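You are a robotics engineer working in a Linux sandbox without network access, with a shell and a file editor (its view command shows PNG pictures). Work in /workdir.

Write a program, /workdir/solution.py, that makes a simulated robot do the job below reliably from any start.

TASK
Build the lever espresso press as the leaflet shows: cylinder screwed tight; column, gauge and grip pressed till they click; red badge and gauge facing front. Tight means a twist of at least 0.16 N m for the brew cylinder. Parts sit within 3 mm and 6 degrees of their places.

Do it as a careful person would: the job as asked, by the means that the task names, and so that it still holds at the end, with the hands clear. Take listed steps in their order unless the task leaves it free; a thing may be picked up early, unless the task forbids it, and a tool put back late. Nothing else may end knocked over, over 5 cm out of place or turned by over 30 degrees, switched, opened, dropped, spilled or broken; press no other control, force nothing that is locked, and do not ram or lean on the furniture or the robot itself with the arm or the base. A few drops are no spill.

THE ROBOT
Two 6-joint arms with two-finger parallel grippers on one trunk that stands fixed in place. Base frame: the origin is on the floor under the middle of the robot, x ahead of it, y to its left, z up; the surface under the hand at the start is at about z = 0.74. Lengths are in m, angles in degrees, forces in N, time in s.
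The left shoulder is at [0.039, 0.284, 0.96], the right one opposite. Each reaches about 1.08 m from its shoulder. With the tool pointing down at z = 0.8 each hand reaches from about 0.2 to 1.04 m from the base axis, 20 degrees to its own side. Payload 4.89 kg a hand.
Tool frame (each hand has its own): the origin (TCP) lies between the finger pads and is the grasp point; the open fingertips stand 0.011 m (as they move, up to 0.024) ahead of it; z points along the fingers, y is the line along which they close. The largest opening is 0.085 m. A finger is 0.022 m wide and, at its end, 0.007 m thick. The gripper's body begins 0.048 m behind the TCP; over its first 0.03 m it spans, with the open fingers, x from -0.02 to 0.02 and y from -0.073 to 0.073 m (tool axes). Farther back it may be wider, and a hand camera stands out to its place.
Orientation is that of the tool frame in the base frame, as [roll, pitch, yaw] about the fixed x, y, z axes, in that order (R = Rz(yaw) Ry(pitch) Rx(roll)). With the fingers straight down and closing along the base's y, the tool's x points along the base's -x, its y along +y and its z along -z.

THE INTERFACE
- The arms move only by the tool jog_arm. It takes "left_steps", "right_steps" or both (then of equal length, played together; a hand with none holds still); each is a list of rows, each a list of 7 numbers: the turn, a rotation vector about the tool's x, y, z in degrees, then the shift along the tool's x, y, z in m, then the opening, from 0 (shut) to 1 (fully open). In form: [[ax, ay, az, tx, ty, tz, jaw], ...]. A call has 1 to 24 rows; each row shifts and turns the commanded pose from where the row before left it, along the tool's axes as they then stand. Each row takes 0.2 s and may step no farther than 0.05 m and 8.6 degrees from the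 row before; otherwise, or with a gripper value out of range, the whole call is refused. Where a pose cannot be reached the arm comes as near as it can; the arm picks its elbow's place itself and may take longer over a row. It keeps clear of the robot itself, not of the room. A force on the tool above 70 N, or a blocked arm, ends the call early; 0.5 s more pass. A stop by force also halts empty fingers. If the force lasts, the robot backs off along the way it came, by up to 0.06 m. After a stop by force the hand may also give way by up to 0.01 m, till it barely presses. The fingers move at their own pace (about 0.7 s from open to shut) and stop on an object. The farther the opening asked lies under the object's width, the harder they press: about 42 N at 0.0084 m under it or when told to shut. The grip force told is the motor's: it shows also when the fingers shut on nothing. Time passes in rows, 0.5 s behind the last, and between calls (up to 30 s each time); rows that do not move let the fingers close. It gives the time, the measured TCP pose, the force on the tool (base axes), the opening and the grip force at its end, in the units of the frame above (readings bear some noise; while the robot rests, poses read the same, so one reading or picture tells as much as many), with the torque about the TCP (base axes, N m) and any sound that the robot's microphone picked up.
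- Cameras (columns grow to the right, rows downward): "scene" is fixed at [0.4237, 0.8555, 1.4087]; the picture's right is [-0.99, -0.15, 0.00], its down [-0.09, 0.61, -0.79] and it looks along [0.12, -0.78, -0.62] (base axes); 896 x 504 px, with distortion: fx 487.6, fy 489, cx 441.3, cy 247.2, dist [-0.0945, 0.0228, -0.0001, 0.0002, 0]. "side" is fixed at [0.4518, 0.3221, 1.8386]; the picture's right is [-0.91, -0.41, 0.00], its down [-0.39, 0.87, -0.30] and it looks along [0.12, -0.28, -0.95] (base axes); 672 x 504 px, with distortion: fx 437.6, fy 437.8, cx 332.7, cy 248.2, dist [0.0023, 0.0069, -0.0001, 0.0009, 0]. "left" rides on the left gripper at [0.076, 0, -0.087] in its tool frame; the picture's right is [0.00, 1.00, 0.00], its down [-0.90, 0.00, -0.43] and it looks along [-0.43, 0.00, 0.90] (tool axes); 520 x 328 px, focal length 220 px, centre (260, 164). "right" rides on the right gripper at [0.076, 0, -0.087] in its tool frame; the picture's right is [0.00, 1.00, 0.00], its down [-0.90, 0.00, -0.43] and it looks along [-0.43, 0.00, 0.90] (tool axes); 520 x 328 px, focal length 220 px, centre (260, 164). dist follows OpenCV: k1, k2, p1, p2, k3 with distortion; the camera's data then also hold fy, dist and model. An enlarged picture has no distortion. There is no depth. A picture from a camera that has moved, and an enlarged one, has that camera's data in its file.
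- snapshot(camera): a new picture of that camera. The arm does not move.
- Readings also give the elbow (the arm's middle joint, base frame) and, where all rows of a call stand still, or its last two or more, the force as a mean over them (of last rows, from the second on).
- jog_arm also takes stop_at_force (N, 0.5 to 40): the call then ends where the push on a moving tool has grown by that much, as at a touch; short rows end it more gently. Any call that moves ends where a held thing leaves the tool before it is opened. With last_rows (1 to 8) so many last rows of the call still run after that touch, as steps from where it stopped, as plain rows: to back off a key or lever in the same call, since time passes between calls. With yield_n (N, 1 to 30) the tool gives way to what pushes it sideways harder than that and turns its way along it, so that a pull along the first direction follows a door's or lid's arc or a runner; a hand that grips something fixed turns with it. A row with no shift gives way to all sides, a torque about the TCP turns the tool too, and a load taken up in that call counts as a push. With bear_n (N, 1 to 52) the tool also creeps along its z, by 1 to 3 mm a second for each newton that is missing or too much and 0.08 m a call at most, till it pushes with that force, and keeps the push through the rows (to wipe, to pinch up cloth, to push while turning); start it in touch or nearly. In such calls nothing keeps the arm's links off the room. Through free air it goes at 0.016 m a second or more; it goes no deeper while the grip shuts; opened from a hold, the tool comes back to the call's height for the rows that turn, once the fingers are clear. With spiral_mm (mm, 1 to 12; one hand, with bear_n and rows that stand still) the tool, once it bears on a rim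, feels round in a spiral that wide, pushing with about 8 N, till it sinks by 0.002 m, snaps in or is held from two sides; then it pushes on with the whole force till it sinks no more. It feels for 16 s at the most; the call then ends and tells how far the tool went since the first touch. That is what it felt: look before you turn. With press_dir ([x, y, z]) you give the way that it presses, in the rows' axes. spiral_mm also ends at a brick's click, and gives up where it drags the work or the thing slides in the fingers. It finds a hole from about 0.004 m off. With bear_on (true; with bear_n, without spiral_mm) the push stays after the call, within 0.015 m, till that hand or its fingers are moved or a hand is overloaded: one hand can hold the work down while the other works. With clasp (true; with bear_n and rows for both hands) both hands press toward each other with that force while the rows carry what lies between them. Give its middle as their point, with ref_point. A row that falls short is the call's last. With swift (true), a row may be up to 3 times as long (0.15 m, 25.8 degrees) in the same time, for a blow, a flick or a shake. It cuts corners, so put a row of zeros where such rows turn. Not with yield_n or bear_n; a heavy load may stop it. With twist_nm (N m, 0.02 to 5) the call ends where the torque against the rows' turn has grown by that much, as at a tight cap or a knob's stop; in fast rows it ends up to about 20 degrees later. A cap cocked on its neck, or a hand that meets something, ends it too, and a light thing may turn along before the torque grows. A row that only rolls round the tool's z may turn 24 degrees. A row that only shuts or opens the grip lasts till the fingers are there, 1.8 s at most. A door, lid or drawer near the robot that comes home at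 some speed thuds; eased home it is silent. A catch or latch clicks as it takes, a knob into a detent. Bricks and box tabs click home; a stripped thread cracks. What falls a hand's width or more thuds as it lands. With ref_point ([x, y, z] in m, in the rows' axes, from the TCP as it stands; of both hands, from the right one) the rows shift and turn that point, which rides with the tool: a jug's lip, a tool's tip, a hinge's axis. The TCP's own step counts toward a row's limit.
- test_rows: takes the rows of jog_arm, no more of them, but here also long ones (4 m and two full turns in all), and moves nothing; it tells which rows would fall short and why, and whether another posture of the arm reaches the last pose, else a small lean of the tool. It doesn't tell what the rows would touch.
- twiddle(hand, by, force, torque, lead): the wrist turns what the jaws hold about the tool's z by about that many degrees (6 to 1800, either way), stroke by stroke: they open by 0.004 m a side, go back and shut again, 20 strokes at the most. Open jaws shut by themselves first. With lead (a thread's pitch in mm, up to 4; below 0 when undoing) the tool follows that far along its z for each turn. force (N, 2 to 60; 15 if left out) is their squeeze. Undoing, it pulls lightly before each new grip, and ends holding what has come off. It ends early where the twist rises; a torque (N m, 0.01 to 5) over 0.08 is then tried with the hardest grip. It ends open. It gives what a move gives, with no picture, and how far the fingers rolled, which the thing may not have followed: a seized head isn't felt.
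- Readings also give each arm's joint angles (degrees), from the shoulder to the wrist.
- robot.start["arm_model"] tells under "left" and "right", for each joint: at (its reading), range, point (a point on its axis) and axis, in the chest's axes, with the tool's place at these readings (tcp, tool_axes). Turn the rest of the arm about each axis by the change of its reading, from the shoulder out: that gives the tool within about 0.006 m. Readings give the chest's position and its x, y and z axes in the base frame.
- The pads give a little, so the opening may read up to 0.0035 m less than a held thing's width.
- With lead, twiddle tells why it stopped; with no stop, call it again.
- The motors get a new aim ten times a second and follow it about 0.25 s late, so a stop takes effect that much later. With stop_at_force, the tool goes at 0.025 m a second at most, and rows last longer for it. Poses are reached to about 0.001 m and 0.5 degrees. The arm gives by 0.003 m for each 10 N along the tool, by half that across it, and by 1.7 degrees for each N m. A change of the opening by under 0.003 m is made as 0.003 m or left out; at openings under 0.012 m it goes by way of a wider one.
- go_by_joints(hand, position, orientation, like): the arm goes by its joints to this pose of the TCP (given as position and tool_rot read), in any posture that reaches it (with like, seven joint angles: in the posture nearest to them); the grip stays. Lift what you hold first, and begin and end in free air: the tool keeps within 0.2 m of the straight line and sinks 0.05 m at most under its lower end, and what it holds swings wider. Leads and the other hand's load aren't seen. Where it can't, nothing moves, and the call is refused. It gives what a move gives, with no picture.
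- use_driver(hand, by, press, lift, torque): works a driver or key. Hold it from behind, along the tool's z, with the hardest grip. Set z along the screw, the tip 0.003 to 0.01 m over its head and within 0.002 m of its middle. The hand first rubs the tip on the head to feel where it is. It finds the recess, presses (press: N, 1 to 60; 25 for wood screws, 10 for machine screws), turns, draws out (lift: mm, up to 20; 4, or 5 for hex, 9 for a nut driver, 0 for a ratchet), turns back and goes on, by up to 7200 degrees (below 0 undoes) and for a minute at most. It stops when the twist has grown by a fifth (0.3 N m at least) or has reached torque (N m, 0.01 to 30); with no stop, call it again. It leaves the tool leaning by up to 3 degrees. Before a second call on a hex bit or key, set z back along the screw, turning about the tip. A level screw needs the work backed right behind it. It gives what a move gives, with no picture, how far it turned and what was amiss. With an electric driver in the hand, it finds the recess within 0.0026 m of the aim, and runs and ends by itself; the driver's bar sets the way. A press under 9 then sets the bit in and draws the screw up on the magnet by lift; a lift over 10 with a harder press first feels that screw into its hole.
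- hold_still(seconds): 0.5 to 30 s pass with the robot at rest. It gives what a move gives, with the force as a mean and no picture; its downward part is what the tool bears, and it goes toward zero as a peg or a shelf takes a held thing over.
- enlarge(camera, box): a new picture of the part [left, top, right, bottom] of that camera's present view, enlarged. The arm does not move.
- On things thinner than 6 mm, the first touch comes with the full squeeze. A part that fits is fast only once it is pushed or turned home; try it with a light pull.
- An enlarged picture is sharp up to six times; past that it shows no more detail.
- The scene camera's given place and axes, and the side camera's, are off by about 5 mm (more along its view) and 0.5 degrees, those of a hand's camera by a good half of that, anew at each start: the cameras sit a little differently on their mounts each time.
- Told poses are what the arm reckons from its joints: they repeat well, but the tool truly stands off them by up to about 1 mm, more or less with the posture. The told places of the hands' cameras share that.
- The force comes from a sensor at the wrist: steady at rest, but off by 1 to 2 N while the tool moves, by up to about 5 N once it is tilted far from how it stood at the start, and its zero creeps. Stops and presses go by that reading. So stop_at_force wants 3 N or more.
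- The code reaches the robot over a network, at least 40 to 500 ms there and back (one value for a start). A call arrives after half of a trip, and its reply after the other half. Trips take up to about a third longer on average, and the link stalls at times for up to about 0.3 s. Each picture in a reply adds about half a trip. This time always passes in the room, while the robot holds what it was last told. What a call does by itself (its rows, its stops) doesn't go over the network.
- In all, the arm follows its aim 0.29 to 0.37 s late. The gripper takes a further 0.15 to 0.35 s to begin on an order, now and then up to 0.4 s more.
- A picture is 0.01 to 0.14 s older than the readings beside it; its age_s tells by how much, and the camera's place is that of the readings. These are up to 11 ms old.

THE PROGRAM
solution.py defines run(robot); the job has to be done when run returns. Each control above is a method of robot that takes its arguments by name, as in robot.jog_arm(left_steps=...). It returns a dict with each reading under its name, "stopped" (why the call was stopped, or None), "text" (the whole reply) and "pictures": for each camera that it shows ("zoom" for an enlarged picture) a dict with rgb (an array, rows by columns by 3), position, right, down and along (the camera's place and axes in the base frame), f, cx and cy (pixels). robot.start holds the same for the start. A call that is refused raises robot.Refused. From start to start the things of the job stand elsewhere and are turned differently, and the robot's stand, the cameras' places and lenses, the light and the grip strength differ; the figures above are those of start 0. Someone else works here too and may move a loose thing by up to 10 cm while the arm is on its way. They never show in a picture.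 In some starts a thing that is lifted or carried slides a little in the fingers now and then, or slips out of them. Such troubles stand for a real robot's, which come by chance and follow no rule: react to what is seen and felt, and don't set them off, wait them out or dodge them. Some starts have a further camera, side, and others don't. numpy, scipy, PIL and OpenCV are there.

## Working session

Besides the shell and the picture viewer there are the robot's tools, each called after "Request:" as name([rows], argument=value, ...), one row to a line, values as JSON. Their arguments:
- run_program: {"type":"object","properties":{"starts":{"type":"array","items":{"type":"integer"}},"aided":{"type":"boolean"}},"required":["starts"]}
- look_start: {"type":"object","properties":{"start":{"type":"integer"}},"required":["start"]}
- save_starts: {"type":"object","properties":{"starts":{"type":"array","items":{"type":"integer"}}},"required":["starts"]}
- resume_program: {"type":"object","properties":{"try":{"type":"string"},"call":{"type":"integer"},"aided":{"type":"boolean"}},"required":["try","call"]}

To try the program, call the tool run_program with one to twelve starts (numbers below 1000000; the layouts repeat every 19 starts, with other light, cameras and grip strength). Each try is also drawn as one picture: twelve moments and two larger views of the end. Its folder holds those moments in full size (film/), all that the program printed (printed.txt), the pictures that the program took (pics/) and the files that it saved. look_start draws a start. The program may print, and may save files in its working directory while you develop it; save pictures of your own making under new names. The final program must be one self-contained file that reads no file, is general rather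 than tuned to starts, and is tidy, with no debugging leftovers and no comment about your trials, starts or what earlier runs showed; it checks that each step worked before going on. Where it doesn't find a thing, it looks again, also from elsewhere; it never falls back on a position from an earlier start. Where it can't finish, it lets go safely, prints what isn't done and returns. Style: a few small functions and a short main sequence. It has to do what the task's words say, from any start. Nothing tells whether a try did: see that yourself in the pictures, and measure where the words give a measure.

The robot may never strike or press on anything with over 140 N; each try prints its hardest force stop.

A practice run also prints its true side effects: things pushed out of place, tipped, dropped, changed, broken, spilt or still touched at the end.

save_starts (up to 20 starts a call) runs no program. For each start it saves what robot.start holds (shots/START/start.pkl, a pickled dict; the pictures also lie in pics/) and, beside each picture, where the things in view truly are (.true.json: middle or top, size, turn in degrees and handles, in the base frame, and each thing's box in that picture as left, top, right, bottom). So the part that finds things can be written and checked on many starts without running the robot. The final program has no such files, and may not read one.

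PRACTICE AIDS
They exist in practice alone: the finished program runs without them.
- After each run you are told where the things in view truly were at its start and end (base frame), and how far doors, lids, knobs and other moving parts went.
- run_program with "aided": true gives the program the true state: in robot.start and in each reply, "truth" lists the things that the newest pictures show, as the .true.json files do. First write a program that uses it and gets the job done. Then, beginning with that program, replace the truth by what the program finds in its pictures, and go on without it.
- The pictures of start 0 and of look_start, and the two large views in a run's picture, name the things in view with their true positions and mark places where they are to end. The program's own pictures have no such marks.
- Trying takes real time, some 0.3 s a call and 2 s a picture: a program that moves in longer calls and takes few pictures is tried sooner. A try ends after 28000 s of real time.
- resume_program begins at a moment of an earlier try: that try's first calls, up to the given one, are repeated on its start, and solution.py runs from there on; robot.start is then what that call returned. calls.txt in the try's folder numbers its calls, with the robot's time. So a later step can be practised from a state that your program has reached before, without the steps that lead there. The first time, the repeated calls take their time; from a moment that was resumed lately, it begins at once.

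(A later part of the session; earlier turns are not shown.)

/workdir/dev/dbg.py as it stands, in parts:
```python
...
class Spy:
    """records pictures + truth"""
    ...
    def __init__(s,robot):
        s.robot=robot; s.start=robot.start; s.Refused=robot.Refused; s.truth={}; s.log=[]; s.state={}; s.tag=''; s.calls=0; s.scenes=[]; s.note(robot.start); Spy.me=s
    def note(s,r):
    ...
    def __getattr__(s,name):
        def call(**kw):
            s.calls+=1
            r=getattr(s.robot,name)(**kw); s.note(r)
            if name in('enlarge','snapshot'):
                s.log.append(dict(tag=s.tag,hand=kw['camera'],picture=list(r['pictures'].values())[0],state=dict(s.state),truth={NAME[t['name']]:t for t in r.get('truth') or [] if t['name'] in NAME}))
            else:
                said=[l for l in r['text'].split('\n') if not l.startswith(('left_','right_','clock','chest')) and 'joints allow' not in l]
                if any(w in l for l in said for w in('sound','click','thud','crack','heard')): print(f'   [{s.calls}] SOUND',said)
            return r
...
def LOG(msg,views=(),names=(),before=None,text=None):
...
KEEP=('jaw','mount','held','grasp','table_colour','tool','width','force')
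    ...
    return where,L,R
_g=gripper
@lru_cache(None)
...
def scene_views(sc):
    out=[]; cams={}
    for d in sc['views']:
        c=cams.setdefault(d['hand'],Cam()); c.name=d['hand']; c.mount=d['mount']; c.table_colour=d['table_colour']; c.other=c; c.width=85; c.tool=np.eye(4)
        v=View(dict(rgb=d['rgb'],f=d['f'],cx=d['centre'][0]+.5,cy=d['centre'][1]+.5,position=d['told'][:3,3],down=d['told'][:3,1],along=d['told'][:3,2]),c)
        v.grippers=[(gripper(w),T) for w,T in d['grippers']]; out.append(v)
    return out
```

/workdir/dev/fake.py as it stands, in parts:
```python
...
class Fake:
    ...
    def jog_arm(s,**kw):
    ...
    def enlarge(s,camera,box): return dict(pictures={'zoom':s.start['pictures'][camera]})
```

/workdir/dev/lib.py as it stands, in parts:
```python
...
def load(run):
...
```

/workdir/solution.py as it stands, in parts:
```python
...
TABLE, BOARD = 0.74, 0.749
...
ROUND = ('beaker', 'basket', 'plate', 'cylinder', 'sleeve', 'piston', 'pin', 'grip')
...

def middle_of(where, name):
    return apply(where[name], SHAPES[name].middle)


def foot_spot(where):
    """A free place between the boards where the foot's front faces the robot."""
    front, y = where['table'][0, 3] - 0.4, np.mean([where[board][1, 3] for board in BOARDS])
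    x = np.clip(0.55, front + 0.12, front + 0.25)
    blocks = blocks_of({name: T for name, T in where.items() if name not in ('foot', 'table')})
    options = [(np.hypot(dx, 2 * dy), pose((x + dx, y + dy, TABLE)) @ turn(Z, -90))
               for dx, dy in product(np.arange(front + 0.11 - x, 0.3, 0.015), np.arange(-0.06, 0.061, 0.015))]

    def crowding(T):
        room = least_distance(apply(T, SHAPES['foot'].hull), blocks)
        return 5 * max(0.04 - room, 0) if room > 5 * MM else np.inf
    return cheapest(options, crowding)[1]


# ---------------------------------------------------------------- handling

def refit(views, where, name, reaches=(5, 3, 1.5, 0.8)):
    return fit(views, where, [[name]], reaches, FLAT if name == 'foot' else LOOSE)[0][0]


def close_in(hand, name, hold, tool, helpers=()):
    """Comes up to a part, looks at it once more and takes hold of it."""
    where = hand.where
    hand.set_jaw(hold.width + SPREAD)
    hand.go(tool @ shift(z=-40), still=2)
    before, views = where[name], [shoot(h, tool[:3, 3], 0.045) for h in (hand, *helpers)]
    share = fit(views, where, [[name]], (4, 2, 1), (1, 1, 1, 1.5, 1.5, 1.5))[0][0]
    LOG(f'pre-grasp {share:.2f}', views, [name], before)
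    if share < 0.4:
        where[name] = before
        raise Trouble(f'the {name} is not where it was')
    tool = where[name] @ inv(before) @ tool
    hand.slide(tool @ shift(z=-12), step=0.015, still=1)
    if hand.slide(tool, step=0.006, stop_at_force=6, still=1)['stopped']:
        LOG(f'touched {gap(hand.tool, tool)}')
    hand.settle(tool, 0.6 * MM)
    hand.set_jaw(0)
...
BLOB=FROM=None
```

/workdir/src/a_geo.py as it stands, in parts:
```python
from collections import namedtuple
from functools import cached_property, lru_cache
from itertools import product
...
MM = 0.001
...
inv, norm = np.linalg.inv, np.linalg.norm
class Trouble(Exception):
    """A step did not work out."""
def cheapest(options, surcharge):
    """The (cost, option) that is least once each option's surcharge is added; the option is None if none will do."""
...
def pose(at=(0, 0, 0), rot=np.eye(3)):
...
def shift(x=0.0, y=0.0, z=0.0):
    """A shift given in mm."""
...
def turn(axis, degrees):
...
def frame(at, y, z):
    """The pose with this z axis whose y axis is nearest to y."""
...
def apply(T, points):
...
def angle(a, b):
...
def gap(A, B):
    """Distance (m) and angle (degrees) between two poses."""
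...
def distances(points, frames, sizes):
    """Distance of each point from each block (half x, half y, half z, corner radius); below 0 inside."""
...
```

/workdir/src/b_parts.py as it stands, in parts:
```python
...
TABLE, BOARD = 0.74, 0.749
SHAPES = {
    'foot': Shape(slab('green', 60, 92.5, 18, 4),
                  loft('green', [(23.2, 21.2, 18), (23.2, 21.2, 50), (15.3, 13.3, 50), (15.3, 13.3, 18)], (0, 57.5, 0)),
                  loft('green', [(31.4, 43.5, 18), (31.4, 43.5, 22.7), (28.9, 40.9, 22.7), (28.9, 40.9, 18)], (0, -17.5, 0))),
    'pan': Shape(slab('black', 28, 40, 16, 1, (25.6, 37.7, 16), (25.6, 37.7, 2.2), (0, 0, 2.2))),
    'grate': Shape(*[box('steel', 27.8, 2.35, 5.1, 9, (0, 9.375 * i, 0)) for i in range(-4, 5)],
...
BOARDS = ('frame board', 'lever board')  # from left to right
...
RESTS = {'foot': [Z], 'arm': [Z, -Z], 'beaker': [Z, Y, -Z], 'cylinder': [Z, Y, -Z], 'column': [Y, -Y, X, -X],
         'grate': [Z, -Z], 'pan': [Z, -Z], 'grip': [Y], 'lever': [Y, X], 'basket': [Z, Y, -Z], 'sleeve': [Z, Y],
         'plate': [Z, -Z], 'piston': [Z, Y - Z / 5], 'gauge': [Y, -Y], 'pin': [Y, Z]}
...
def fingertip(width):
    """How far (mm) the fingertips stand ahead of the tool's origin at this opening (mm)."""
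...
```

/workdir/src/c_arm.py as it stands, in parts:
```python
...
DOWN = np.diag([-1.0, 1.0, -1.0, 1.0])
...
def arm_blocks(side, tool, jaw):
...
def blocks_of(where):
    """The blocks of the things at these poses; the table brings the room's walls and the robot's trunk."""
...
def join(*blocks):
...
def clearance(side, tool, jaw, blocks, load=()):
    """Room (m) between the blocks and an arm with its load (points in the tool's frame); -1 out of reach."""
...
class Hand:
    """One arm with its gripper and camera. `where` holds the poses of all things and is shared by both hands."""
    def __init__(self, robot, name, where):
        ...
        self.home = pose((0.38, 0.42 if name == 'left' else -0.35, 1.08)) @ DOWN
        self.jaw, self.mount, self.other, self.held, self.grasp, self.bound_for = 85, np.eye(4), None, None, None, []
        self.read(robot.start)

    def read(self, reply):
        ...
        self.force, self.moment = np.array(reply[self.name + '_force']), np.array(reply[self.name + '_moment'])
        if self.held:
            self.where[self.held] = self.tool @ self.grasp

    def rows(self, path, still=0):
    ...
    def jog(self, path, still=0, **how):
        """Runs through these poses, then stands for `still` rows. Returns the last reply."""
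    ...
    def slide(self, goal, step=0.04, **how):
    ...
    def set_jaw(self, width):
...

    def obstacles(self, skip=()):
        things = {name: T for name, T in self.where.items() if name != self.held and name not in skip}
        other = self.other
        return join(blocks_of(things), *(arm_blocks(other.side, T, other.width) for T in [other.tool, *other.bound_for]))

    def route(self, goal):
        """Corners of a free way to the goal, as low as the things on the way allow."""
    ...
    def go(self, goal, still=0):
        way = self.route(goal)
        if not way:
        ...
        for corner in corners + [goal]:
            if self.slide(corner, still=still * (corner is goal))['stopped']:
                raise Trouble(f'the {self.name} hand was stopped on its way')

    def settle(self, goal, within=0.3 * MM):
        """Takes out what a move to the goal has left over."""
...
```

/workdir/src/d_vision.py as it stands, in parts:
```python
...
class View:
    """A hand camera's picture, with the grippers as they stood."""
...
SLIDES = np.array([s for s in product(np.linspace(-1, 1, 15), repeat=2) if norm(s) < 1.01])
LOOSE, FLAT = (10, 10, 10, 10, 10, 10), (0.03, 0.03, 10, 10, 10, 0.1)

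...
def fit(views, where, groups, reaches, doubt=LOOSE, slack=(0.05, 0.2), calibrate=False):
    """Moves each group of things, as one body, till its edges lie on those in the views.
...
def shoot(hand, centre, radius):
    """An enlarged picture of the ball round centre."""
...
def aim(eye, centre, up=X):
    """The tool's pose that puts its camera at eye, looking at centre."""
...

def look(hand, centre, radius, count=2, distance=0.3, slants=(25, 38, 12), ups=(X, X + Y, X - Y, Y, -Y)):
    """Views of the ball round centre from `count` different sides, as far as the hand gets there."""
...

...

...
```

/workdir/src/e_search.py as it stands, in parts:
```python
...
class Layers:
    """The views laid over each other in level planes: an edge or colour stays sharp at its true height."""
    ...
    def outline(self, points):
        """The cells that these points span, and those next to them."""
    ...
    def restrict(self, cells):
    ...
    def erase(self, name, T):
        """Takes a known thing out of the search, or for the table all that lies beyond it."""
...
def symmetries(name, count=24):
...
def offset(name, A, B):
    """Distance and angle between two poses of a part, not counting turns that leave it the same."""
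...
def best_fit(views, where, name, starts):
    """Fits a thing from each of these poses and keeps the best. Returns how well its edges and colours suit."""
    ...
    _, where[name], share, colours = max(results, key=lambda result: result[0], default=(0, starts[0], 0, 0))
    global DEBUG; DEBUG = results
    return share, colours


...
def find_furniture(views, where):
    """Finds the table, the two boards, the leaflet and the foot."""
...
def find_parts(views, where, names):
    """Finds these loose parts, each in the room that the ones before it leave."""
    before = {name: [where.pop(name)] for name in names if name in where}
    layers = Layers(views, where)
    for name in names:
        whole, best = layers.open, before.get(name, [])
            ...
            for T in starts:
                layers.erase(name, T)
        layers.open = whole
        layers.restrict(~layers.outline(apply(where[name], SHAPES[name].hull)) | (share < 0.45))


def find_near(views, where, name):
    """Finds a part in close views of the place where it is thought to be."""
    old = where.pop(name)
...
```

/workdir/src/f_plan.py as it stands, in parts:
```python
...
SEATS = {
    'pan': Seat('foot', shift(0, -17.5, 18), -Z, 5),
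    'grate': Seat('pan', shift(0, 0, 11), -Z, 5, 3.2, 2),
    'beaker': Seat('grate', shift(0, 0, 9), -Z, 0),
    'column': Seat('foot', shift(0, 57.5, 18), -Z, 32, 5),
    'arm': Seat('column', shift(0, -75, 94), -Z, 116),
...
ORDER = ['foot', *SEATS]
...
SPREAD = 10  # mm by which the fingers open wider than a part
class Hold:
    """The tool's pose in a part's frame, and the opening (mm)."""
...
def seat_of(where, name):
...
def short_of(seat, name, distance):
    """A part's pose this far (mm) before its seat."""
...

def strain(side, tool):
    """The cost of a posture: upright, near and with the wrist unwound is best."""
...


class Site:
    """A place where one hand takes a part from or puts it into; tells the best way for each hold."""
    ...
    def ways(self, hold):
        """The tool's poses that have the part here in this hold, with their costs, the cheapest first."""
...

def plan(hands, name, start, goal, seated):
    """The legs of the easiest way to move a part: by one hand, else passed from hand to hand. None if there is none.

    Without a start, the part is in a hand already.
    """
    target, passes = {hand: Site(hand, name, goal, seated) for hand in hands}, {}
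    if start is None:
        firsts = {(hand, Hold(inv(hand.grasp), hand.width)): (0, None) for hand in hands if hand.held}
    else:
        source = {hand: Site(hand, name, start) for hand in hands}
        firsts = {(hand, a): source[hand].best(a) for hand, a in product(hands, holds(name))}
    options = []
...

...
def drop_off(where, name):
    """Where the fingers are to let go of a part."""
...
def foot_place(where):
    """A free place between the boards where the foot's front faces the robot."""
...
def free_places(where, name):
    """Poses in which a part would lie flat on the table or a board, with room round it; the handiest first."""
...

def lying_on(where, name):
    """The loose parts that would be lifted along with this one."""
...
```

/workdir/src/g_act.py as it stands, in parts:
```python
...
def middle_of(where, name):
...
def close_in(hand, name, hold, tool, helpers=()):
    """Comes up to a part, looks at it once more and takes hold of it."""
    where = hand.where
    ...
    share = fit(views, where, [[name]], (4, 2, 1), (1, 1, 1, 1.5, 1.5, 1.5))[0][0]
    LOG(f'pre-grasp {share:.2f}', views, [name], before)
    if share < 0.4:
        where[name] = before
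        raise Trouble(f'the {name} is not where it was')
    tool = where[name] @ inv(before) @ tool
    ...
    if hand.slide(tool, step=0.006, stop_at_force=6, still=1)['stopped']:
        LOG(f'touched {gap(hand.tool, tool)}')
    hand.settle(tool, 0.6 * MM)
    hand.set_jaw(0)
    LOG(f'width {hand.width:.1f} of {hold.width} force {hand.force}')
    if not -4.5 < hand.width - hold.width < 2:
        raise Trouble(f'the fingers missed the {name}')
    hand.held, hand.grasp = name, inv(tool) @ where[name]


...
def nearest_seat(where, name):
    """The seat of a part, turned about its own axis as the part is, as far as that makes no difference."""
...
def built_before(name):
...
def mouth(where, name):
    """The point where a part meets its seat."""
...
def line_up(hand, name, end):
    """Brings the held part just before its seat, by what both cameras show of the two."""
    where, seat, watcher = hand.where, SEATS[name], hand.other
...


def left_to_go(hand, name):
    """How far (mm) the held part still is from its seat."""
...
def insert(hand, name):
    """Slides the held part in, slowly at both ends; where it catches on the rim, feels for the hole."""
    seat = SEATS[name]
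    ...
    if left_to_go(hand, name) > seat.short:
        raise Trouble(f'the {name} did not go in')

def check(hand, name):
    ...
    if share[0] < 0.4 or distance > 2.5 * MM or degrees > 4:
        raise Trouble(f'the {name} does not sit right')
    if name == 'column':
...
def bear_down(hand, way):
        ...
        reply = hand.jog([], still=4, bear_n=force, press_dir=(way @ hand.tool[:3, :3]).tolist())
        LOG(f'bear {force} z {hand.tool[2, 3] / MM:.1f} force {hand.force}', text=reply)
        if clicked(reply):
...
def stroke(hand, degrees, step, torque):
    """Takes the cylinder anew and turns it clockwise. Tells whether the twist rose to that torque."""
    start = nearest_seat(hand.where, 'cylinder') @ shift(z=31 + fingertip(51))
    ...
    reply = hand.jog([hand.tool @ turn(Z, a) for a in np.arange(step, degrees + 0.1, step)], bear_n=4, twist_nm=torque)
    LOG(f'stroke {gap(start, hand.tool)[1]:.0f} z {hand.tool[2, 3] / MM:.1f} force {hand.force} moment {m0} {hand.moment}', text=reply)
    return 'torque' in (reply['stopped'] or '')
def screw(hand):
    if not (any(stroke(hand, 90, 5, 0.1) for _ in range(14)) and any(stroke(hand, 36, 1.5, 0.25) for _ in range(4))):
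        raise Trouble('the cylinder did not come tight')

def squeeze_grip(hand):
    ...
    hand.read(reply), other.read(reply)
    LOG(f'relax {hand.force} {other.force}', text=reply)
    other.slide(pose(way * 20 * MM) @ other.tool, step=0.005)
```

```bash
cd /workdir && cp src/g_act.py dev/g_act_old.py && cat > src/g_look.py <<'EOF'


# ---------------------------------------------------------------- looking round

def survey(hands):
    """Pictures of the whole table from above."""
    views = []
    for hand in hands[::-1]:
        hand.park()
    for hand, lanes in zip(hands, ((0.42, 0.15), (-0.35, -0.1))):
        stops = [(x, y, ahead) for y, order in zip(lanes, (1, -1))
                 for x, ahead in ((0.3, 0.1), (0.5, 0.1), (0.7, 0.1), (0.7, 0.3))[::order]]
        for x, y, ahead in stops:
            eye = np.array([x, y, 1.18])
            hand.slide(aim(eye, eye + (ahead, 0, -0.44)), still=2)
            views.append(View(hand.robot.enlarge(camera=hand.name, box=[87, 20, 433, 238])['pictures']['zoom'], hand))
        hand.park()
        pixels = np.vstack([view.rgb.reshape(-1, 3)[::50] for view in views if view.hand is hand])
        hand.table_colour = np.median(np.log(pixels + 4.0), 0)
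    return views


def calibrate(hands, views):
    """Learns how the cameras truly sit on the hands, by looking at the foot with the wrists turned in three ways."""
    where, close = hands[0].where, []
    for hand in hands:
        for up, distance, count in ((Y, 0.22, 1), (X, 0.36, 2), (-Y, 0.22, 1)):
            close += look(hand, middle_of(where, 'foot'), 0.11, count, distance, ups=(up,))
        hand.park()
    fit(views + close, where, [[name] for name in ('foot', *BOARDS)], (16, 10, 6, 3, 2, 1), FLAT, (0.6, 4), True)


def explore(hands):
    """Finds everything on the table, with a closer look at what did not show well."""
    where, views = hands[0].where, survey(hands)
    find_furniture(views, where)
    calibrate(hands, views)
    doubtful = find_parts(views, where, list(RESTS)[1:])
    LOG(f'doubtful {doubtful}')  #D
    for name in doubtful:
        locate(hands, name, 'foot')


def views_of(hands, centre, radius, count, distance=0.3):
    """Views of a place by the nearer of the empty hands, and by the other where that one does not get there."""
    views = []
    for hand in sorted(hands, key=lambda hand: abs(centre[1] - 0.3 * hand.side)):
        if len(views) < count and not hand.held:
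            if not hand.other.held:
                hand.other.park()
            views += look(hand, centre, radius, count - len(views), distance)
    return views


def inspect(hands, name):
    """Looks for a part close to where it is thought to be. Tells whether it showed."""
    where = hands[0].where
    before = where[name]
    views = views_of(hands, middle_of(where, name), SHAPES[name].radius + 0.012, 3 if name in ('pin', 'grip') else 2)
    share, colours = find_near(views, where, name) if views else (0, 0)
    LOG(f'inspect {share:.2f} {colours:.2f}', views, [name], before)  #D
    if share < 0.5:
        where[name] = before
    return share >= 0.5


def locate(hands, name, step):
    """Finds a part where it was seen last, else round there, else anywhere among the parts left at this step."""
    where = hands[0].where
    centre = middle_of(where, name) * (1, 1, 0) + Z * BOARD
    if inspect(hands, name):
        return
    for radius in (0.17, None, 0.25, None):
        views = views_of(hands, centre, radius, 3, 0.38) if radius else survey(hands)
        loose = [other for other in RESTS if other == name or (not radius and other in ORDER[ORDER.index(step) + 1:])]
        if views:
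            find_parts(views, where, loose)
            LOG('wide', views, [name])  #D
            if inspect(hands, name):
                return
    raise Trouble(f'the {name} was not found')


def locate_press(hands, step):
    """Finds the foot anew; what has been built before this step has moved with it."""
    where = hands[0].where
    before = where['foot']
    try:
        locate(hands, 'foot', step)
    except Trouble:
        where['foot'] = before
        raise
    where.update({name: where['foot'] @ inv(before) @ where[name] for name in built_before(step)[1:]})


def regard(hand):
    """Measures anew how the held part sits in the fingers."""
    where, name = hand.where, hand.held
    before, centre, radius = where[name], middle_of(where, name), SHAPES[name].radius + 0.02
    views = look(hand.other, centre, radius, 2, 0.3, (70, 58, 45)) + [shoot(hand, centre, radius)]
    starts = [hand.tool @ shift(z=z) @ turn(Y, a) @ hand.grasp for z in (0, 10) for a in range(-45, 46, 15)]
    share = best_fit(views, where, name, starts)[0]
    LOG(f'regard {share:.2f}', views, [name], before)  #D
    if share < 0.45:
        where[name] = before
    hand.grasp = inv(hand.tool) @ where[name]


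def fit_both(views, where, name, reaches):
    """Fits a part and what has been built before it, which can only slide on the table."""
    doubts = [(3, 3, 3, 3, 3, 3), (0.01, 0.01, 0.3, 0.5, 0.5, 0.02)]
    return fit(views, where, [[name], built_before(name)], reaches, doubts, (0.15, 0.5))[0]
EOF
cat > src/h_act.py <<'EOF'


# ---------------------------------------------------------------- handling

def close_in(hand, name, hold, tool, helpers=()):
    """Comes up to a part, looks at it once more and takes hold of it."""
    where = hand.where
    hand.set_jaw(hold.width + SPREAD)
    hand.go(tool @ shift(z=-40), still=2)
    before, views = where[name], [shoot(h, tool[:3, 3], 0.045) for h in (hand, *helpers)]
    share = fit(views, where, [[name]], (4, 2, 1), (1, 1, 1, 1.5, 1.5, 1.5))[0][0]
    LOG(f'pre-grasp {share:.2f}', views, [name], before)  #D
    if share < 0.4:
        where[name] = before
        raise Trouble(f'the {name} is not where it was')
    tool = where[name] @ inv(before) @ tool
    hand.slide(tool @ shift(z=-32))
    if not hand.slide(tool, step=0.006, stop_at_force=6, still=1)['stopped']:
        hand.settle(tool, 0.6 * MM)
    elif gap(hand.tool, tool)[0] > 3 * MM:
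        raise Trouble(f'the fingers met something on their way to the {name}')
    else:  #D
        LOG(f'touched {gap(hand.tool, tool)}')  #D
    hand.set_jaw(0)
    LOG(f'width {hand.width:.1f} of {hold.width} force {hand.force}')  #D
    if not -4.5 < hand.width - hold.width < 2:
        raise Trouble(f'the fingers missed the {name}')
    hand.held, hand.grasp, hand.girth = name, inv(tool) @ where[name], hand.width


def lift(hand):
    """Draws the held part off its seat if it is there, else raises it off the table."""
    where, name = hand.where, hand.held
    if name in SEATS and offset(name, where[name], seat_of(where, name))[0] < (SEATS[name].depth + 15) * MM:
        way = seat_of(where, name)[:3, :3] @ SEATS[name].way
        hand.slide(pose(way * (left_to_go(where, name) - SEATS[name].depth - 20) * MM) @ hand.tool, step=0.005)
    elif apply(where[name], SHAPES[name].hull)[:, 2].min() < BOARD + 0.03:
        hand.slide(shift(z=30) @ hand.tool, step=0.01)


def let_go(hand):
    """Opens the fingers, if they are shut on anything, and draws back."""
    hand.held = None
    if hand.jaw == 0 and hand.width > 2:
        hand.set_jaw(hand.width + SPREAD + 2)
    hand.slide(hand.tool @ shift(z=-40), step=0.015)


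def fetch(legs, name):
    """Picks a part up, and passes it on where the plan says so. Returns the last leg."""
    LOG('plan ' + ' '.join(f'{l.hand.name}({angle((l.hand.tool if l.start is None else l.start)[:3,2],-Z):.0f},{angle(l.end[:3,2],-Z):.0f})' for l in legs))  #D
    hand, hold, start, end = legs[0]
    hand.other.park()
    if not hand.held:
        close_in(hand, name, hold, start)
        lift(hand)
    for leg in legs[1:]:
        hand.go(end)
        close_in(leg.hand, name, leg.hold, leg.start, [hand])
        let_go(hand)
        hand.park()
    return legs[-1]


def set_down(leg):
    leg.hand.go(shift(z=15) @ leg.end)
    leg.hand.slide(shift(z=-5) @ leg.end, step=0.005, stop_at_force=12)
    let_go(leg.hand)


def find(hands, name, step):
    """Brings what is known of a part up to date, whether it lies loose or is in a hand."""
    for hand in hands:
        if hand.held == name:
            return regard(hand)
    locate(hands, name, step)


def put_aside(hands, name, onward=False):
    """Lays a part on a free place; with `onward`, on one from which it can be taken to its seat."""
    where = hands[0].where
    for place in free_places(where, name):
        legs = plan(hands, name, place, False)
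        if legs and (not onward or plan(hands, name, drop_off(where, name), name in SEATS, place)):
            set_down(fetch(legs, name))
            return True
    return False


def clear_away(hands, name, step):
    find(hands, name, step)
    if not put_aside(hands, name):
        raise Trouble(f'the {name} is in the way')


def take(hands, name):
    """Gets a part into a hand, held so that it can go to its place. Makes room first where that is needed."""
    where = hands[0].where
    for _ in range(4):
        if legs := plan(hands, name, drop_off(where, name), name in SEATS):
            return fetch(legs, name)
        if not put_aside(hands, name, onward=True):
            if any(hand.held for hand in hands) or name == ORDER[-1]:
                break
            persist(clear_away, hands, min(ORDER[ORDER.index(name) + 1:], key=lambda n: room_between(where, name, n)), name)
        find(hands, name, name)
    raise Trouble(f'no way to handle the {name}')


def persist(job, hands, *args, tries=8):
    """Does a job; after trouble the hands draw back, and it begins anew from what is seen then."""
    for left in reversed(range(tries)):
        try:
            return job(hands, *args)
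        except Trouble as trouble:
            if not left:
                raise
            print(f'Trying again: {trouble}.')
            for hand in sorted(hands, key=lambda hand: bool(hand.held)):
                with suppress(Trouble):
                    (lift if hand.held else let_go)(hand)
                hand.upset = True


# ---------------------------------------------------------------- putting parts in

def line_up(hand, name, end):
    """Brings the held part just before its seat, by what both cameras show of the two."""
    where, seat, watcher = hand.where, SEATS[name], hand.other
    hand.go(short_of(end @ hand.grasp, name, seat.depth + 20 - seat.drop) @ inv(hand.grasp), still=2)
    watcher.take_stand(mouth(where, name), [end, end @ shift(z=-40)])
    for reaches in ((6, 3, 1.5, 0.8), (2, 1, 0.6), (2, 1, 0.6)):
        views = [shoot(hand, mouth(where, name), 0.06), shoot(watcher, mouth(where, name), 0.045)]
        before = dict(where)
        shares = fit_both(views, where, name, reaches)
        LOG(f'line up {shares}', views, [name, *built_before(name)], before[name])  #D
        if min(shares) < 0.4:
            where.update(before)
            raise Trouble(f'the {name} or its seat is not where it should be')
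        hand.grasp = inv(hand.tool) @ where[name]
        end = short_of(nearest_seat(where, name), name, seat.drop) @ inv(hand.grasp)
        if clearance(hand.side, end, hand.width, hand.obstacles()) < -1.5 * MM:
            raise Trouble(f'the {name} has slid too far in the fingers')
        goal = short_of(nearest_seat(where, name), name, seat.depth + 4) @ inv(hand.grasp)
        done = gap(hand.tool, goal)[0] < 2 * MM
        hand.slide(goal, step=0.01, still=2)
        hand.settle(goal)
        if done:
            return


def insert(hand, name):
    """Slides the held part in, slowly at both ends; where it catches on the rim, feels for the hole."""
    where, seat = hand.where, SEATS[name]
    way, end = seat_of(where, name)[:3, :3] @ seat.way, seat.drop or -2
    for stop, step in ((max(seat.depth - 5, end), 1), (seat.short + 4, 4), (end, 1)):
        distance = left_to_go(where, name) - stop
        if distance > 1:
            reply = hand.slide(pose(way * distance * MM) @ hand.tool, step * MM, stop_at_force=3 + step / 2, still=1)
            LOG(f'advance left {left_to_go(where, name):.1f} {hand.force}', text=reply)  #D
            if reply['stopped'] and left_to_go(where, name) > seat.short:
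                reply = hand.jog([], still=4, bear_n=5, spiral_mm=3, press_dir=(way @ hand.tool[:3, :3]).tolist())
                LOG(f'spiral left {left_to_go(where, name):.1f} {hand.force}', text=reply)  #D
            elif reply['stopped']:
                return
            if reply['stopped'] and left_to_go(where, name) > max(stop + 3, seat.short):
                break
    if left_to_go(where, name) > seat.short:
        raise Trouble(f'the {name} did not go in')


def bear_down(hand):
    """Presses downward, harder and harder, till it clicks."""
    for force in (15, 28, 40, 50):
        if not hand.clicked:
            reply = hand.jog([], still=4, bear_n=force, press_dir=(-Z @ hand.tool[:3, :3]).tolist())
            LOG(f'bear {force} z {hand.tool[2, 3] / MM:.1f} force {hand.force}', text=reply)  #D


def easiest(hand, poses, jaw=0):
    """The easiest of these poses that are free for a hand."""
    blocks = hand.obstacles()
    tool = cheapest([(strain(hand.side, T), T) for T in poses],
                    lambda T: 0 if clearance(hand.side, T, jaw, blocks) > 1.5 * MM else np.inf)[1]
    if tool is None:
        raise Trouble(f'no room for the {hand.name} hand')
    return tool


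def press_column(hand):
    """Presses on the fork with shut fingers."""
    top = hand.where['column'] @ shift(z=210 + 4 + fingertip(0))
    tool = easiest(hand, [top @ turn(Z, a) @ DOWN for a in (0, 180)])
    hand.go(shift(z=15) @ tool)
    hand.set_jaw(0)
    hand.slide(tool, still=1)
    hand.settle(tool, 0.7 * MM)
    hand.slide(shift(z=-8) @ tool, step=0.004, stop_at_force=4)
    bear_down(hand)
    let_go(hand)


def stroke(hand, middle, degrees, step, torque):
    """Takes the cylinder anew and turns it clockwise about the middle pose. Tells whether the twist rose so much."""
    start = middle @ turn(Z, -degrees / 2)
    hand.set_jaw(62)
    hand.slide(start, step=0.015, still=1)
    hand.settle(start, 0.6 * MM)
    hand.set_jaw(0)
    if abs(hand.width - 50) > 4:
        raise Trouble('the fingers missed the cylinder')
    m0 = hand.moment  #D
    reply = hand.jog([hand.tool @ turn(Z, a) for a in np.arange(step, degrees + 0.1, step)], bear_n=4, twist_nm=torque)
    LOG(f'stroke {gap(start, hand.tool)[1]:.0f} z {hand.tool[2, 3] / MM:.1f} force {hand.force} moment {m0} {hand.moment}', text=reply)  #D
    return 'torque' in (reply['stopped'] or '')


def screw(hand):
    """Turns the cylinder briskly till it meets its gasket, then slowly till it is tight."""
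    top = seat_of(hand.where, 'cylinder') @ shift(z=31 + fingertip(51))
    middle = easiest(hand, [top @ turn(Z, a) @ DOWN for a in (90, -90)], 62)
    hand.set_jaw(62)
    hand.go(middle @ shift(z=-40) @ turn(Z, -45))
    if not (any(stroke(hand, middle, 90, 5, 0.1) for _ in range(14))
            and any(stroke(hand, middle, 36, 1.5, 0.25) for _ in range(4))):
        raise Trouble('the cylinder did not come tight')
    let_go(hand)


def move_both(hands, shifts):
    """Shifts both hands at once (base frame, m)."""
    reply = hands[0].robot.jog_arm(**{hand.name + '_steps': hand.rows([pose(by) @ hand.tool], 1)
                                      for hand, by in zip(hands, shifts)})
    for hand in hands:
        hand.read(reply)


def squeeze_grip(hand):
    """Presses the grip on till it clicks, while the other hand backs the column with its shut fingers."""
    where, other = hand.where, hand.other
    back, way = where['column'] @ shift(0, 12.8 + 11 + 4, 190 + fingertip(0)), -where['lever'][:3, 2]
    tool = easiest(other, [back @ turn(Z, a) @ DOWN for a in (90, -90)])
    other.set_jaw(0)
    other.go(pose(way * 15 * MM) @ tool)
    other.slide(tool, still=1)
    other.slide(pose(-way * 6 * MM) @ tool, step=MM, stop_at_force=2)
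    free = hand.force
    for _ in range(24):
        if not hand.clicked and (free - hand.force) @ way < 52:
            move_both((hand, other), (way * MM, -way * MM))
            LOG(f'squeeze left {left_to_go(where, "grip"):.1f} {hand.force} {other.force}')  #D
    move_both((hand, other), [h.force @ way * way * 0.15 * MM for h in (hand, other)])
    LOG(f'relax {hand.force} {other.force}')  #D
    other.slide(pose(way * 20 * MM) @ other.tool, step=0.005)


def check(hands, name):
    """Looks whether a part that has been let go sits in its place."""
    where = hands[0].where
    where[name] = nearest_seat(where, name)
    views = [shoot(hand, middle_of(where, name), SHAPES[name].radius + 0.02) for hand in hands]
    shares = fit_both(views, where, name, (5, 3, 1.5, 0.8))
    LOG(f'check {shares}', views, [name, *built_before(name)], nearest_seat(where, name))  #D
    if shares[0] < 0.4 or not in_place(where, name):
        raise Trouble(f'the {name} does not sit right')
    if name == 'column':
        where[name] = seat_of(where, name)


def bring(hands, name):
    """Takes a part and puts it into its place."""
    leg = take(hands, name)
    if name == 'foot':
        set_down(leg)
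        return locate(hands, name, name)
    line_up(leg.hand, name, leg.end)
    insert(leg.hand, name)
    if name == 'gauge':
        bear_down(leg.hand)
    if name == 'grip':
        squeeze_grip(leg.hand)
    let_go(leg.hand)


def assemble(hands, name):
    """Does what is left to do of one step of the leaflet, and makes sure of it."""
    where = hands[0].where
    if hands[0].upset and name != 'foot':
        locate_press(hands, name)
    hands[0].upset = False
    find(hands, name, name)
    for other in in_the_way(where, name):
        persist(clear_away, hands, other, name)
        find(hands, name, name)
    unpressed = name in ('gauge', 'grip') and not any(hand.clicked for hand in hands)
    if unpressed or any(hand.held for hand in hands) or not in_place(where, name, {'column': 5, 'cylinder': 6}.get(name, 0)):
        bring(hands, name)
    nearest = min(hands, key=lambda hand: norm(hand.tool[:3, 3] - middle_of(where, name)))
    if name == 'column' and not any(hand.clicked for hand in hands):
        press_column(nearest)
    if name == 'cylinder':
        screw(nearest)
    if name in ('column', 'gauge', 'grip') and not any(hand.clicked for hand in hands):
        raise Trouble(f'the {name} has not clicked')
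    if name != 'foot':
        check(hands, name)
EOF
rm src/g_act.py; ls runs | tail -40 | tr '\n' ' '
```

```text
008_start9 009_start0 009_start7 010_start1 010_start10 010_start2 010_start3 010_start4 010_start5 010_start6 010_start8 010_start9 011_start1 012_start1 013_start1 014_start1 015_start1 016_start1 017_start1 018_start1 019_start1 020_start1 021_start11 021_start12 021_start13 021_start14 021_start15 021_start16 021_start17 021_start18 022_start19 022_start21 022_start22 022_start23 022_start24 022_start25 022_start26 022_start27 022_start28 022_start29 
```

```bash
cd /workdir && python3 - <<'EOF'
import re
def sub(path, old, new, count=1):
    s=open(path).read()
    assert old in s, (path, old)
    open(path,'w').write(s.replace(old,new,count))
sub('src/a_geo.py','from functools import','from contextlib import suppress\nfrom functools import')
# arm
sub('src/c_arm.py',"""        self.jaw, self.mount, self.other, self.held, self.grasp, self.bound_for = 85, np.eye(4), None, None, None, []
""","""        self.other, self.jaw, self.clicked = None, 85, False
        self.mount, self.table_colour = np.eye(4), None  # how its camera truly sits, and how that shows the table
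        self.held, self.grasp, self.girth = None, None, None  # a part, its pose in the tool's frame, its width (mm)
""")
sub('src/c_arm.py',"""        if self.held:
            self.where[self.held] = self.tool @ self.grasp
""","""        self.clicked |= any(sound in reply.get('text', '').partition('heard:')[2] for sound in ('snap', 'click'))
        if name := self.held:
            self.where[name] = self.tool @ self.grasp
            if self.width < self.girth - 4:
                LOG(f'LOST at {self.where[name][:3, 3]} width {self.width:.1f}', text=reply)  #D
                self.held, self.where[name] = None, landing(self.where, name)
                raise Trouble(f'the {name} slipped out of the fingers')
""")
sub('src/c_arm.py',"""        other = self.other
        return join(blocks_of(things), *(arm_blocks(other.side, T, other.width) for T in [other.tool, *other.bound_for]))
""","""        return join(blocks_of(things), arm_blocks(self.other.side, self.other.tool, self.other.width))
""")
sub('src/c_arm.py',"""    def obstacles(self, skip=()):
        things = {name: T for name, T in self.where.items() if name != self.held and name not in skip}
""","""    def obstacles(self):
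        things = {name: T for name, T in self.where.items() if name != self.held}
""")
sub('src/c_arm.py',"""    def settle(self""","""    def park(self):
        if gap(self.tool, self.home)[0] > 0.01:
            self.go(self.home)

    def settle(self""")
sub('src/c_arm.py',"""            if self.slide(corner, still=still * (corner is goal))['stopped']:
""","""            if (reply := self.slide(corner, still=still * (corner is goal)))['stopped']:
                LOG(f'STOPPED {self.tool[:3, 3]} {self.force} width {self.width:.1f}', text=reply)  #D
""")
# vision
s=open('src/d_vision.py').read()
s=s[:s.index('def look(')]+'''def stand(hand, centre, radius, distance, slants, ups=UPS, used=(), reserved=()):
    """Brings a camera to see the ball round centre, from a side unlike those used and clear of the reserved blocks."""
    rays = [turn(Z, a)[:3, :3] @ turn(Y, s)[:3, 2] for a, s in product(range(0, 360, 30), slants)]
    options = [(ray, scale, aim(centre + ray * distance * scale, centre, up))
               for ray, scale, up in product(rays, (1, 0.8, 1.25), ups)]
    blocks = join(hand.obstacles(), *reserved)

    def cost(ray, scale, T):
        way, degrees = gap(hand.tool, T)
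        alike = sum(max(38 - angle(ray, other), 0) ** 2 for other in used) + max(20 - angle(ray, Z), 0) ** 2
        return way + 0.004 * (degrees + angle(T[:3, 2], -Z)) + 2 * abs(scale - 1) + 0.004 * alike

    def hindrance(option):
        ray, _, T = option
        sight = centre + np.linspace(radius + 0.02, 0.8 * distance, 12)[:, None] * ray
        free = (distances(sight, *blocks).min() > 0.005 and clearance(hand.side, T, hand.width, blocks) > 0.02
                and hand.route(T))
        return 0 if free else np.inf
    best = cheapest([(cost(*option), option) for option in options], hindrance)[1]
    if best:
        hand.go(best[2], still=2)
    return bool(best)


def look(hand, centre, radius, count=2, distance=0.3, slants=(25, 38, 12), ups=UPS):
    """Views of the ball round centre from `count` different sides, as far as the hand gets there."""
    views = []
    while len(views) < count and stand(hand, centre, radius, distance, slants, ups,
                                       [view.told[:3, 3] - centre for view in views]):
        views.append(shoot(hand, centre, radius))
    return views
'''
s=s.replace("LOOSE, FLAT = (","UPS = (X, X + Y, X - Y, Y, -Y)  # ways in which the bottom of a picture may point\nLOOSE, FLAT = (")
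open('src/d_vision.py','w').write(s)
# search
sub('src/e_search.py',"    global DEBUG; DEBUG = results\n","    global DEBUG; DEBUG = results  #D\n")
sub('src/e_search.py','''each in the room that the ones before it leave."""
    before = {name: [where.pop(name)] for name in names if name in where}
    layers = Layers(views, where)
''','''each in the room that the ones before it leave. Returns those that showed poorly."""
    before = {name: [where.pop(name)] for name in names if name in where}
    layers, doubtful = Layers(views, where), []
''')
sub('src/e_search.py','''                layers.erase(name, T)
        layers.open = whole
        layers.restrict(~layers.outline(apply(where[name], SHAPES[name].hull)) | (share < 0.45))
''','''                layers.erase(name, T)
        else:
            doubtful.append(name)
        layers.open = whole
        layers.restrict(~layers.outline(apply(where[name], SHAPES[name].hull)) | (share < 0.45))
    return doubtful
''')
# plan
sub('src/f_plan.py','''def strain(side''','''def middle_of(where, name):
    return apply(where[name], SHAPES[name].middle)


def built_before(name):
    return ORDER[:ORDER.index(name)]


def nearest_seat(where, name):
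    """The seat of a part, turned about its own axis as the part is, as far as that makes no difference."""
    seat, T = seat_of(where, name), where[name]
    if name in ROUND:
        return frame(seat[:3, 3], T[:3, 1], seat[:3, 2])
    return min((seat @ S for S in symmetries(name)), key=lambda P: gap(P, T)[1])


def left_to_go(where, name):
    """How far (mm) a part still is from its seat, along the way that it goes in."""
    return apply(inv(where[name]), nearest_seat(where, name)[:3, 3]) @ SEATS[name].way / MM


def in_place(where, name, short=0):
    """Whether a part sits in its place, or at most this far (mm) before it."""
    if name == 'foot':
        distance, degrees = gap(where[name], foot_place(where))
        return distance < 0.02 and degrees < 5
    seat = short_of(seat_of(where, name), name, np.clip(left_to_go(where, name), 0, short))
    distance, degrees = offset(name, where[name], seat)
    return distance < 2.5 * MM and degrees < 4.5


def mouth(where, name):
    """The point where a part meets its seat."""
    lead = {'arm': (0, 60, 0), 'lever': (0, -9, 25), 'pin': (0, 0, 44)}.get(name, (0, 0, 0))
    return apply(short_of(seat_of(where, name), name, SEATS[name].depth), np.array(lead) * MM)


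def landing(where, name):
    """Where a part is likely to be once it has fallen."""
    if name in SEATS and norm((where[name] - seat_of(where, name))[:2, 3]) < 0.01:
        return nearest_seat(where, name)
    return pose(Z * (BOARD - apply(where[name], SHAPES[name].hull)[:, 2].min())) @ where[name]


def strain(side''')
sub('src/f_plan.py','''def plan(hands, name, start, goal, seated):
    """The legs of the easiest way to move a part: by one hand, else passed from hand to hand. None if there is none.

    Without a start, the part is in a hand already.
    """
    target, passes = {hand: Site(hand, name, goal, seated) for hand in hands}, {}
    if start is None:
        firsts = {(hand, Hold(inv(hand.grasp), hand.width)): (0, None) for hand in hands if hand.held}
    else:
        source = {hand: Site(hand, name, start) for hand in hands}
''','''def plan(hands, name, goal, seated, start=None):
    """The legs of the easiest way to move a part: by one hand, else passed from hand to hand. None if there is none.

    Without a start, the part is taken as it lies or is held now.
    """
    target, passes = {hand: Site(hand, name, goal, seated) for hand in hands}, {}
    firsts = {(hand, Hold(inv(hand.grasp), hand.width)): (0, None) for hand in hands if hand.held and start is None}
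    if not firsts:
        source = {hand: Site(hand, name, hand.where[name] if start is None else start) for hand in hands}
''')
s=open('src/f_plan.py').read()
s=s[:s.index('def lying_on(')]+'''def room_between(where, points, name):
    return distances(points, where[name] @ SHAPES[name].frames, SHAPES[name].sizes).min()


def in_the_way(where, name):
    """The loose parts that would be lifted along with this one, or that lie where it is to go."""
    poses = [shift(z=h) @ where[name] for h in (8, 16, 24)] + [drop_off(where, name)]
    points = np.vstack([apply(T, SHAPES[name].hull) for T in poses])
    return [other for other in ORDER[ORDER.index(name) + 1:] if room_between(where, points, other) < -3 * MM]
'''
open('src/f_plan.py','w').write(s)
# act
sub('src/h_act.py',"""    watcher.take_stand(mouth(where, name), [end, end @ shift(z=-40)])
""","""    reserved = [arm_blocks(hand.side, end @ shift(z=-back), hand.width) for back in (0, 40)]
    stand(watcher, mouth(where, name), 0.05, 0.24, (70, 58), reserved=reserved)
""")
s=open('src/h_act.py').read()
a,b=s.index('def persist('),s.index('# ---------------------------------------------------------------- putting parts in')
s=s[:a]+'''def draw_back(hands):
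    for hand in sorted(hands, key=lambda hand: bool(hand.held)):
        with suppress(Trouble):
            (lift if hand.held else let_go)(hand)


def persist(job, hands, name, step, tries=8):
    """Does a job with a part; after trouble the hands draw back, and it begins anew from what is seen then."""
    for attempt in range(tries):
        try:
            if attempt:
                draw_back(hands)
            if attempt and step != 'foot':
                locate_press(hands, step)
            return job(hands, name, step)
        except Trouble as trouble:
            print(f'Trouble: {trouble}.')
    raise Trouble(f'gave up on the {name}')


'''+s[b:]
s=s.replace('''def assemble(hands, name):
    """Does what is left to do of one step of the leaflet, and makes sure of it."""
    where = hands[0].where
    if hands[0].upset and name != 'foot':
        locate_press(hands, name)
    hands[0].upset = False
    find(hands, name, name)
''','''def assemble(hands, name, step):
    """Does what is left to do of one step of the leaflet, and makes sure of it."""
    where = hands[0].where
    find(hands, name, step)
''')
s=s.replace('''            persist(clear_away, hands, min(ORDER[ORDER.index(name) + 1:], key=lambda n: room_between(where, name, n)), name)
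''','''            points = apply(where[name], SHAPES[name].hull)
            neighbour = min(ORDER[ORDER.index(name) + 1:], key=lambda other: room_between(where, points, other))
            persist(clear_away, hands, neighbour, name)
''')
open('src/h_act.py','w').write(s)
EOF
cat > src/i_main.py <<'EOF'


# ---------------------------------------------------------------- the job

def clear_off(hands):
    """Puts down what is still held, and takes the hands away."""
    draw_back(hands)
    for hand in hands:
        with suppress(Trouble):
            if hand.held and not put_aside(hands, hand.held):
                hand.slide(pose(Z * (TABLE - hand.tool[2, 3])) @ hand.tool, step=0.01, stop_at_force=8)
                let_go(hand)
    for hand in hands:
        with suppress(Trouble):
            hand.park()


def run(robot):
    robot = Spy(robot)  #D
    where, steps = {}, list(ORDER)
    hands = Hand(robot, 'left', where), Hand(robot, 'right', where)
    hands[0].other, hands[1].other = hands[::-1]
    try:
        if BLOB: steps = resume(hands)  #D
        else:  #D
            explore(hands); report(hands)  #D
        #F explore(hands)
        while steps:
            for hand in hands:
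                hand.clicked = False
            save(hands, steps[0])  #D
            persist(assemble, hands, steps[0], steps[0])
            del steps[0]
            if steps and steps[0] == UNTIL: break  #D
        print('The press is built.')
    except (Trouble, robot.Refused) as trouble:
        traceback.print_exc()  #D
        print(f'Stopped: {trouble}. Not done: {", ".join(steps)}.')
    except Exception: traceback.print_exc()  #D
    dump(robot)  #D
    clear_off(hands)
EOF
python3 - <<'EOF'
s=open('/workdir/dev/dbg.py').read()
a,b=s.index("KEEP="),s.index("_g=gripper")
s=s[:a]+'''KEEP=('jaw','mount','held','grasp','girth','table_colour','tool','width','force')
def save(hands,label):
    s=Spy.me; s.tag=label; pickle.dump((s.calls,hands[0].where,[{k:getattr(h,k) for k in KEEP} for h in hands],s.state,s.truth),open(f'state_{label}.pkl','wb'))
    print(f'[{s.calls}] == {label} clock {s.state["clock"]:.0f} cpu {time.process_time():.0f}',flush=True)
def resume(hands):
    import base64
    robot=Spy.me; calls,w,hs,state,truth=pickle.loads(base64.b64decode(BLOB)); robot.calls=calls; robot.state=dict(state); robot.truth=truth
    hands[0].where.update(w)
    for h,d in zip(hands,hs): h.__dict__.update(d)
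    return ORDER[ORDER.index(FROM):]
def report(hands):
    where=hands[0].where
    for n,t in Spy.me.truth.items():
        if n in SHAPES and norm(middle_of(where,n)[:2]-t['centre'][:2])>.012: print('WRONG',n,middle_of(where,n),t['centre'])
def dump(robot):
    for sc in robot.scenes:
        for v in sc['views']: v['rgb']=cv2.imencode('.png',v['rgb'])[1]
    pickle.dump(robot.scenes,open('scenes.pkl','wb')); robot.scenes=[]
    print(f'[{robot.calls}] == end clock {robot.state["clock"]:.0f} cpu {time.process_time():.0f}')
UNTIL=None
'''+s[b:]
s=s.replace("v=View(dict(rgb=d['rgb'],","v=View(dict(rgb=d['rgb'] if d['rgb'].ndim==3 else cv2.imdecode(d['rgb'],1),")
s=s.replace("""                s.log.append(dict(""","""                s.log=s.log[-1:]; s.log.append(dict(""")
s=s.replace("s.truth={}; s.log=[]; s.state={}; s.tag=''","s.truth={}; s.log=[]; s.state={}; s.tag='explore'")
s=s.replace("if any(w in l for l in said for w in('sound','click','thud','crack','heard')): print(f'   [{s.calls}] SOUND',said)","if any(w in l for l in said for w in('sound','click','thud','crack','heard')): print(f'   [{s.calls}] SOUND',[l[:150] for l in said if 'heard' in l])")
open('/workdir/dev/dbg.py','w').write(s)
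EOF
cat > dev/mk.sh <<'EOF'
#!/bin/bash
# mk.sh [run label [until]]  -> dev solution.py (optionally with the state to resume from)
cd /workdir; cat src/*.py dev/dbg.py > solution.py
if [ -n "$1" ]; then python3 - "$1" "$2" "$3" <<'P'
import sys,base64,pickle
b=open(f'runs/{sys.argv[1]}/state_{sys.argv[2]}.pkl','rb').read()
open('solution.py','a').write(f"\nBLOB={base64.b64encode(b)!r}\nFROM={sys.argv[2]!r}\nUNTIL={sys.argv[3]!r}\n"); print('resume',sys.argv[1],'call',pickle.loads(b)[0])
P
else echo -e "\nBLOB=FROM=None" >> solution.py; fi
EOF
cat > dev/final.sh <<'EOF'
#!/bin/bash
# the program without the development lines
cd /workdir; cat src/*.py | grep -v '  #D$' | sed 's/#F //' > solution.py; python3 -m pyflakes solution.py 2>/dev/null; python3 -c "import ast;ast.parse(open('solution.py').read())"; wc -l solution.py
EOF
bash dev/final.sh; bash dev/mk.sh; python3 -c "
import pickle;s=pickle.load(open('shots/1/start.pkl','rb'));print([k for k in s]);print(s.get('text','')[:300])"; python3 -c "import solution"; python3 -m pyflakes --version
```

```text
1552 solution.py
['stopped', 'text', 'clock', 'left_position', 'left_tool_rot', 'left_force', 'left_moment', 'left_grip_width', 'left_finger_force', 'left_joint angles', 'left_elbow', 'right_position', 'right_tool_rot', 'right_force', 'right_moment', 'right_grip_width', 'right_finger_force', 'right_joint angles', 'right_elbow', 'chest position', 'chest axes', 'pictures', 'arm_model']
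clock: 0.0
left_position: [0.6567, 0.1723, 1.022]
left_tool_rot: [180.0, 0.0, -180.0]
left_force: [0.0, 0.0, 0.0]
left_moment: [0.0, 0.0, 0.0]
left_grip_width: 0.0852
left_finger_force: 0.1
left_joint angles: [10.6, 20.8, 0.0, 82.9, 103.8, 90.0, 10.6]
left_elbow: [0.2069, 0.3851, 1.3569]
right_posit
python3.13: No module named pyflakes
```

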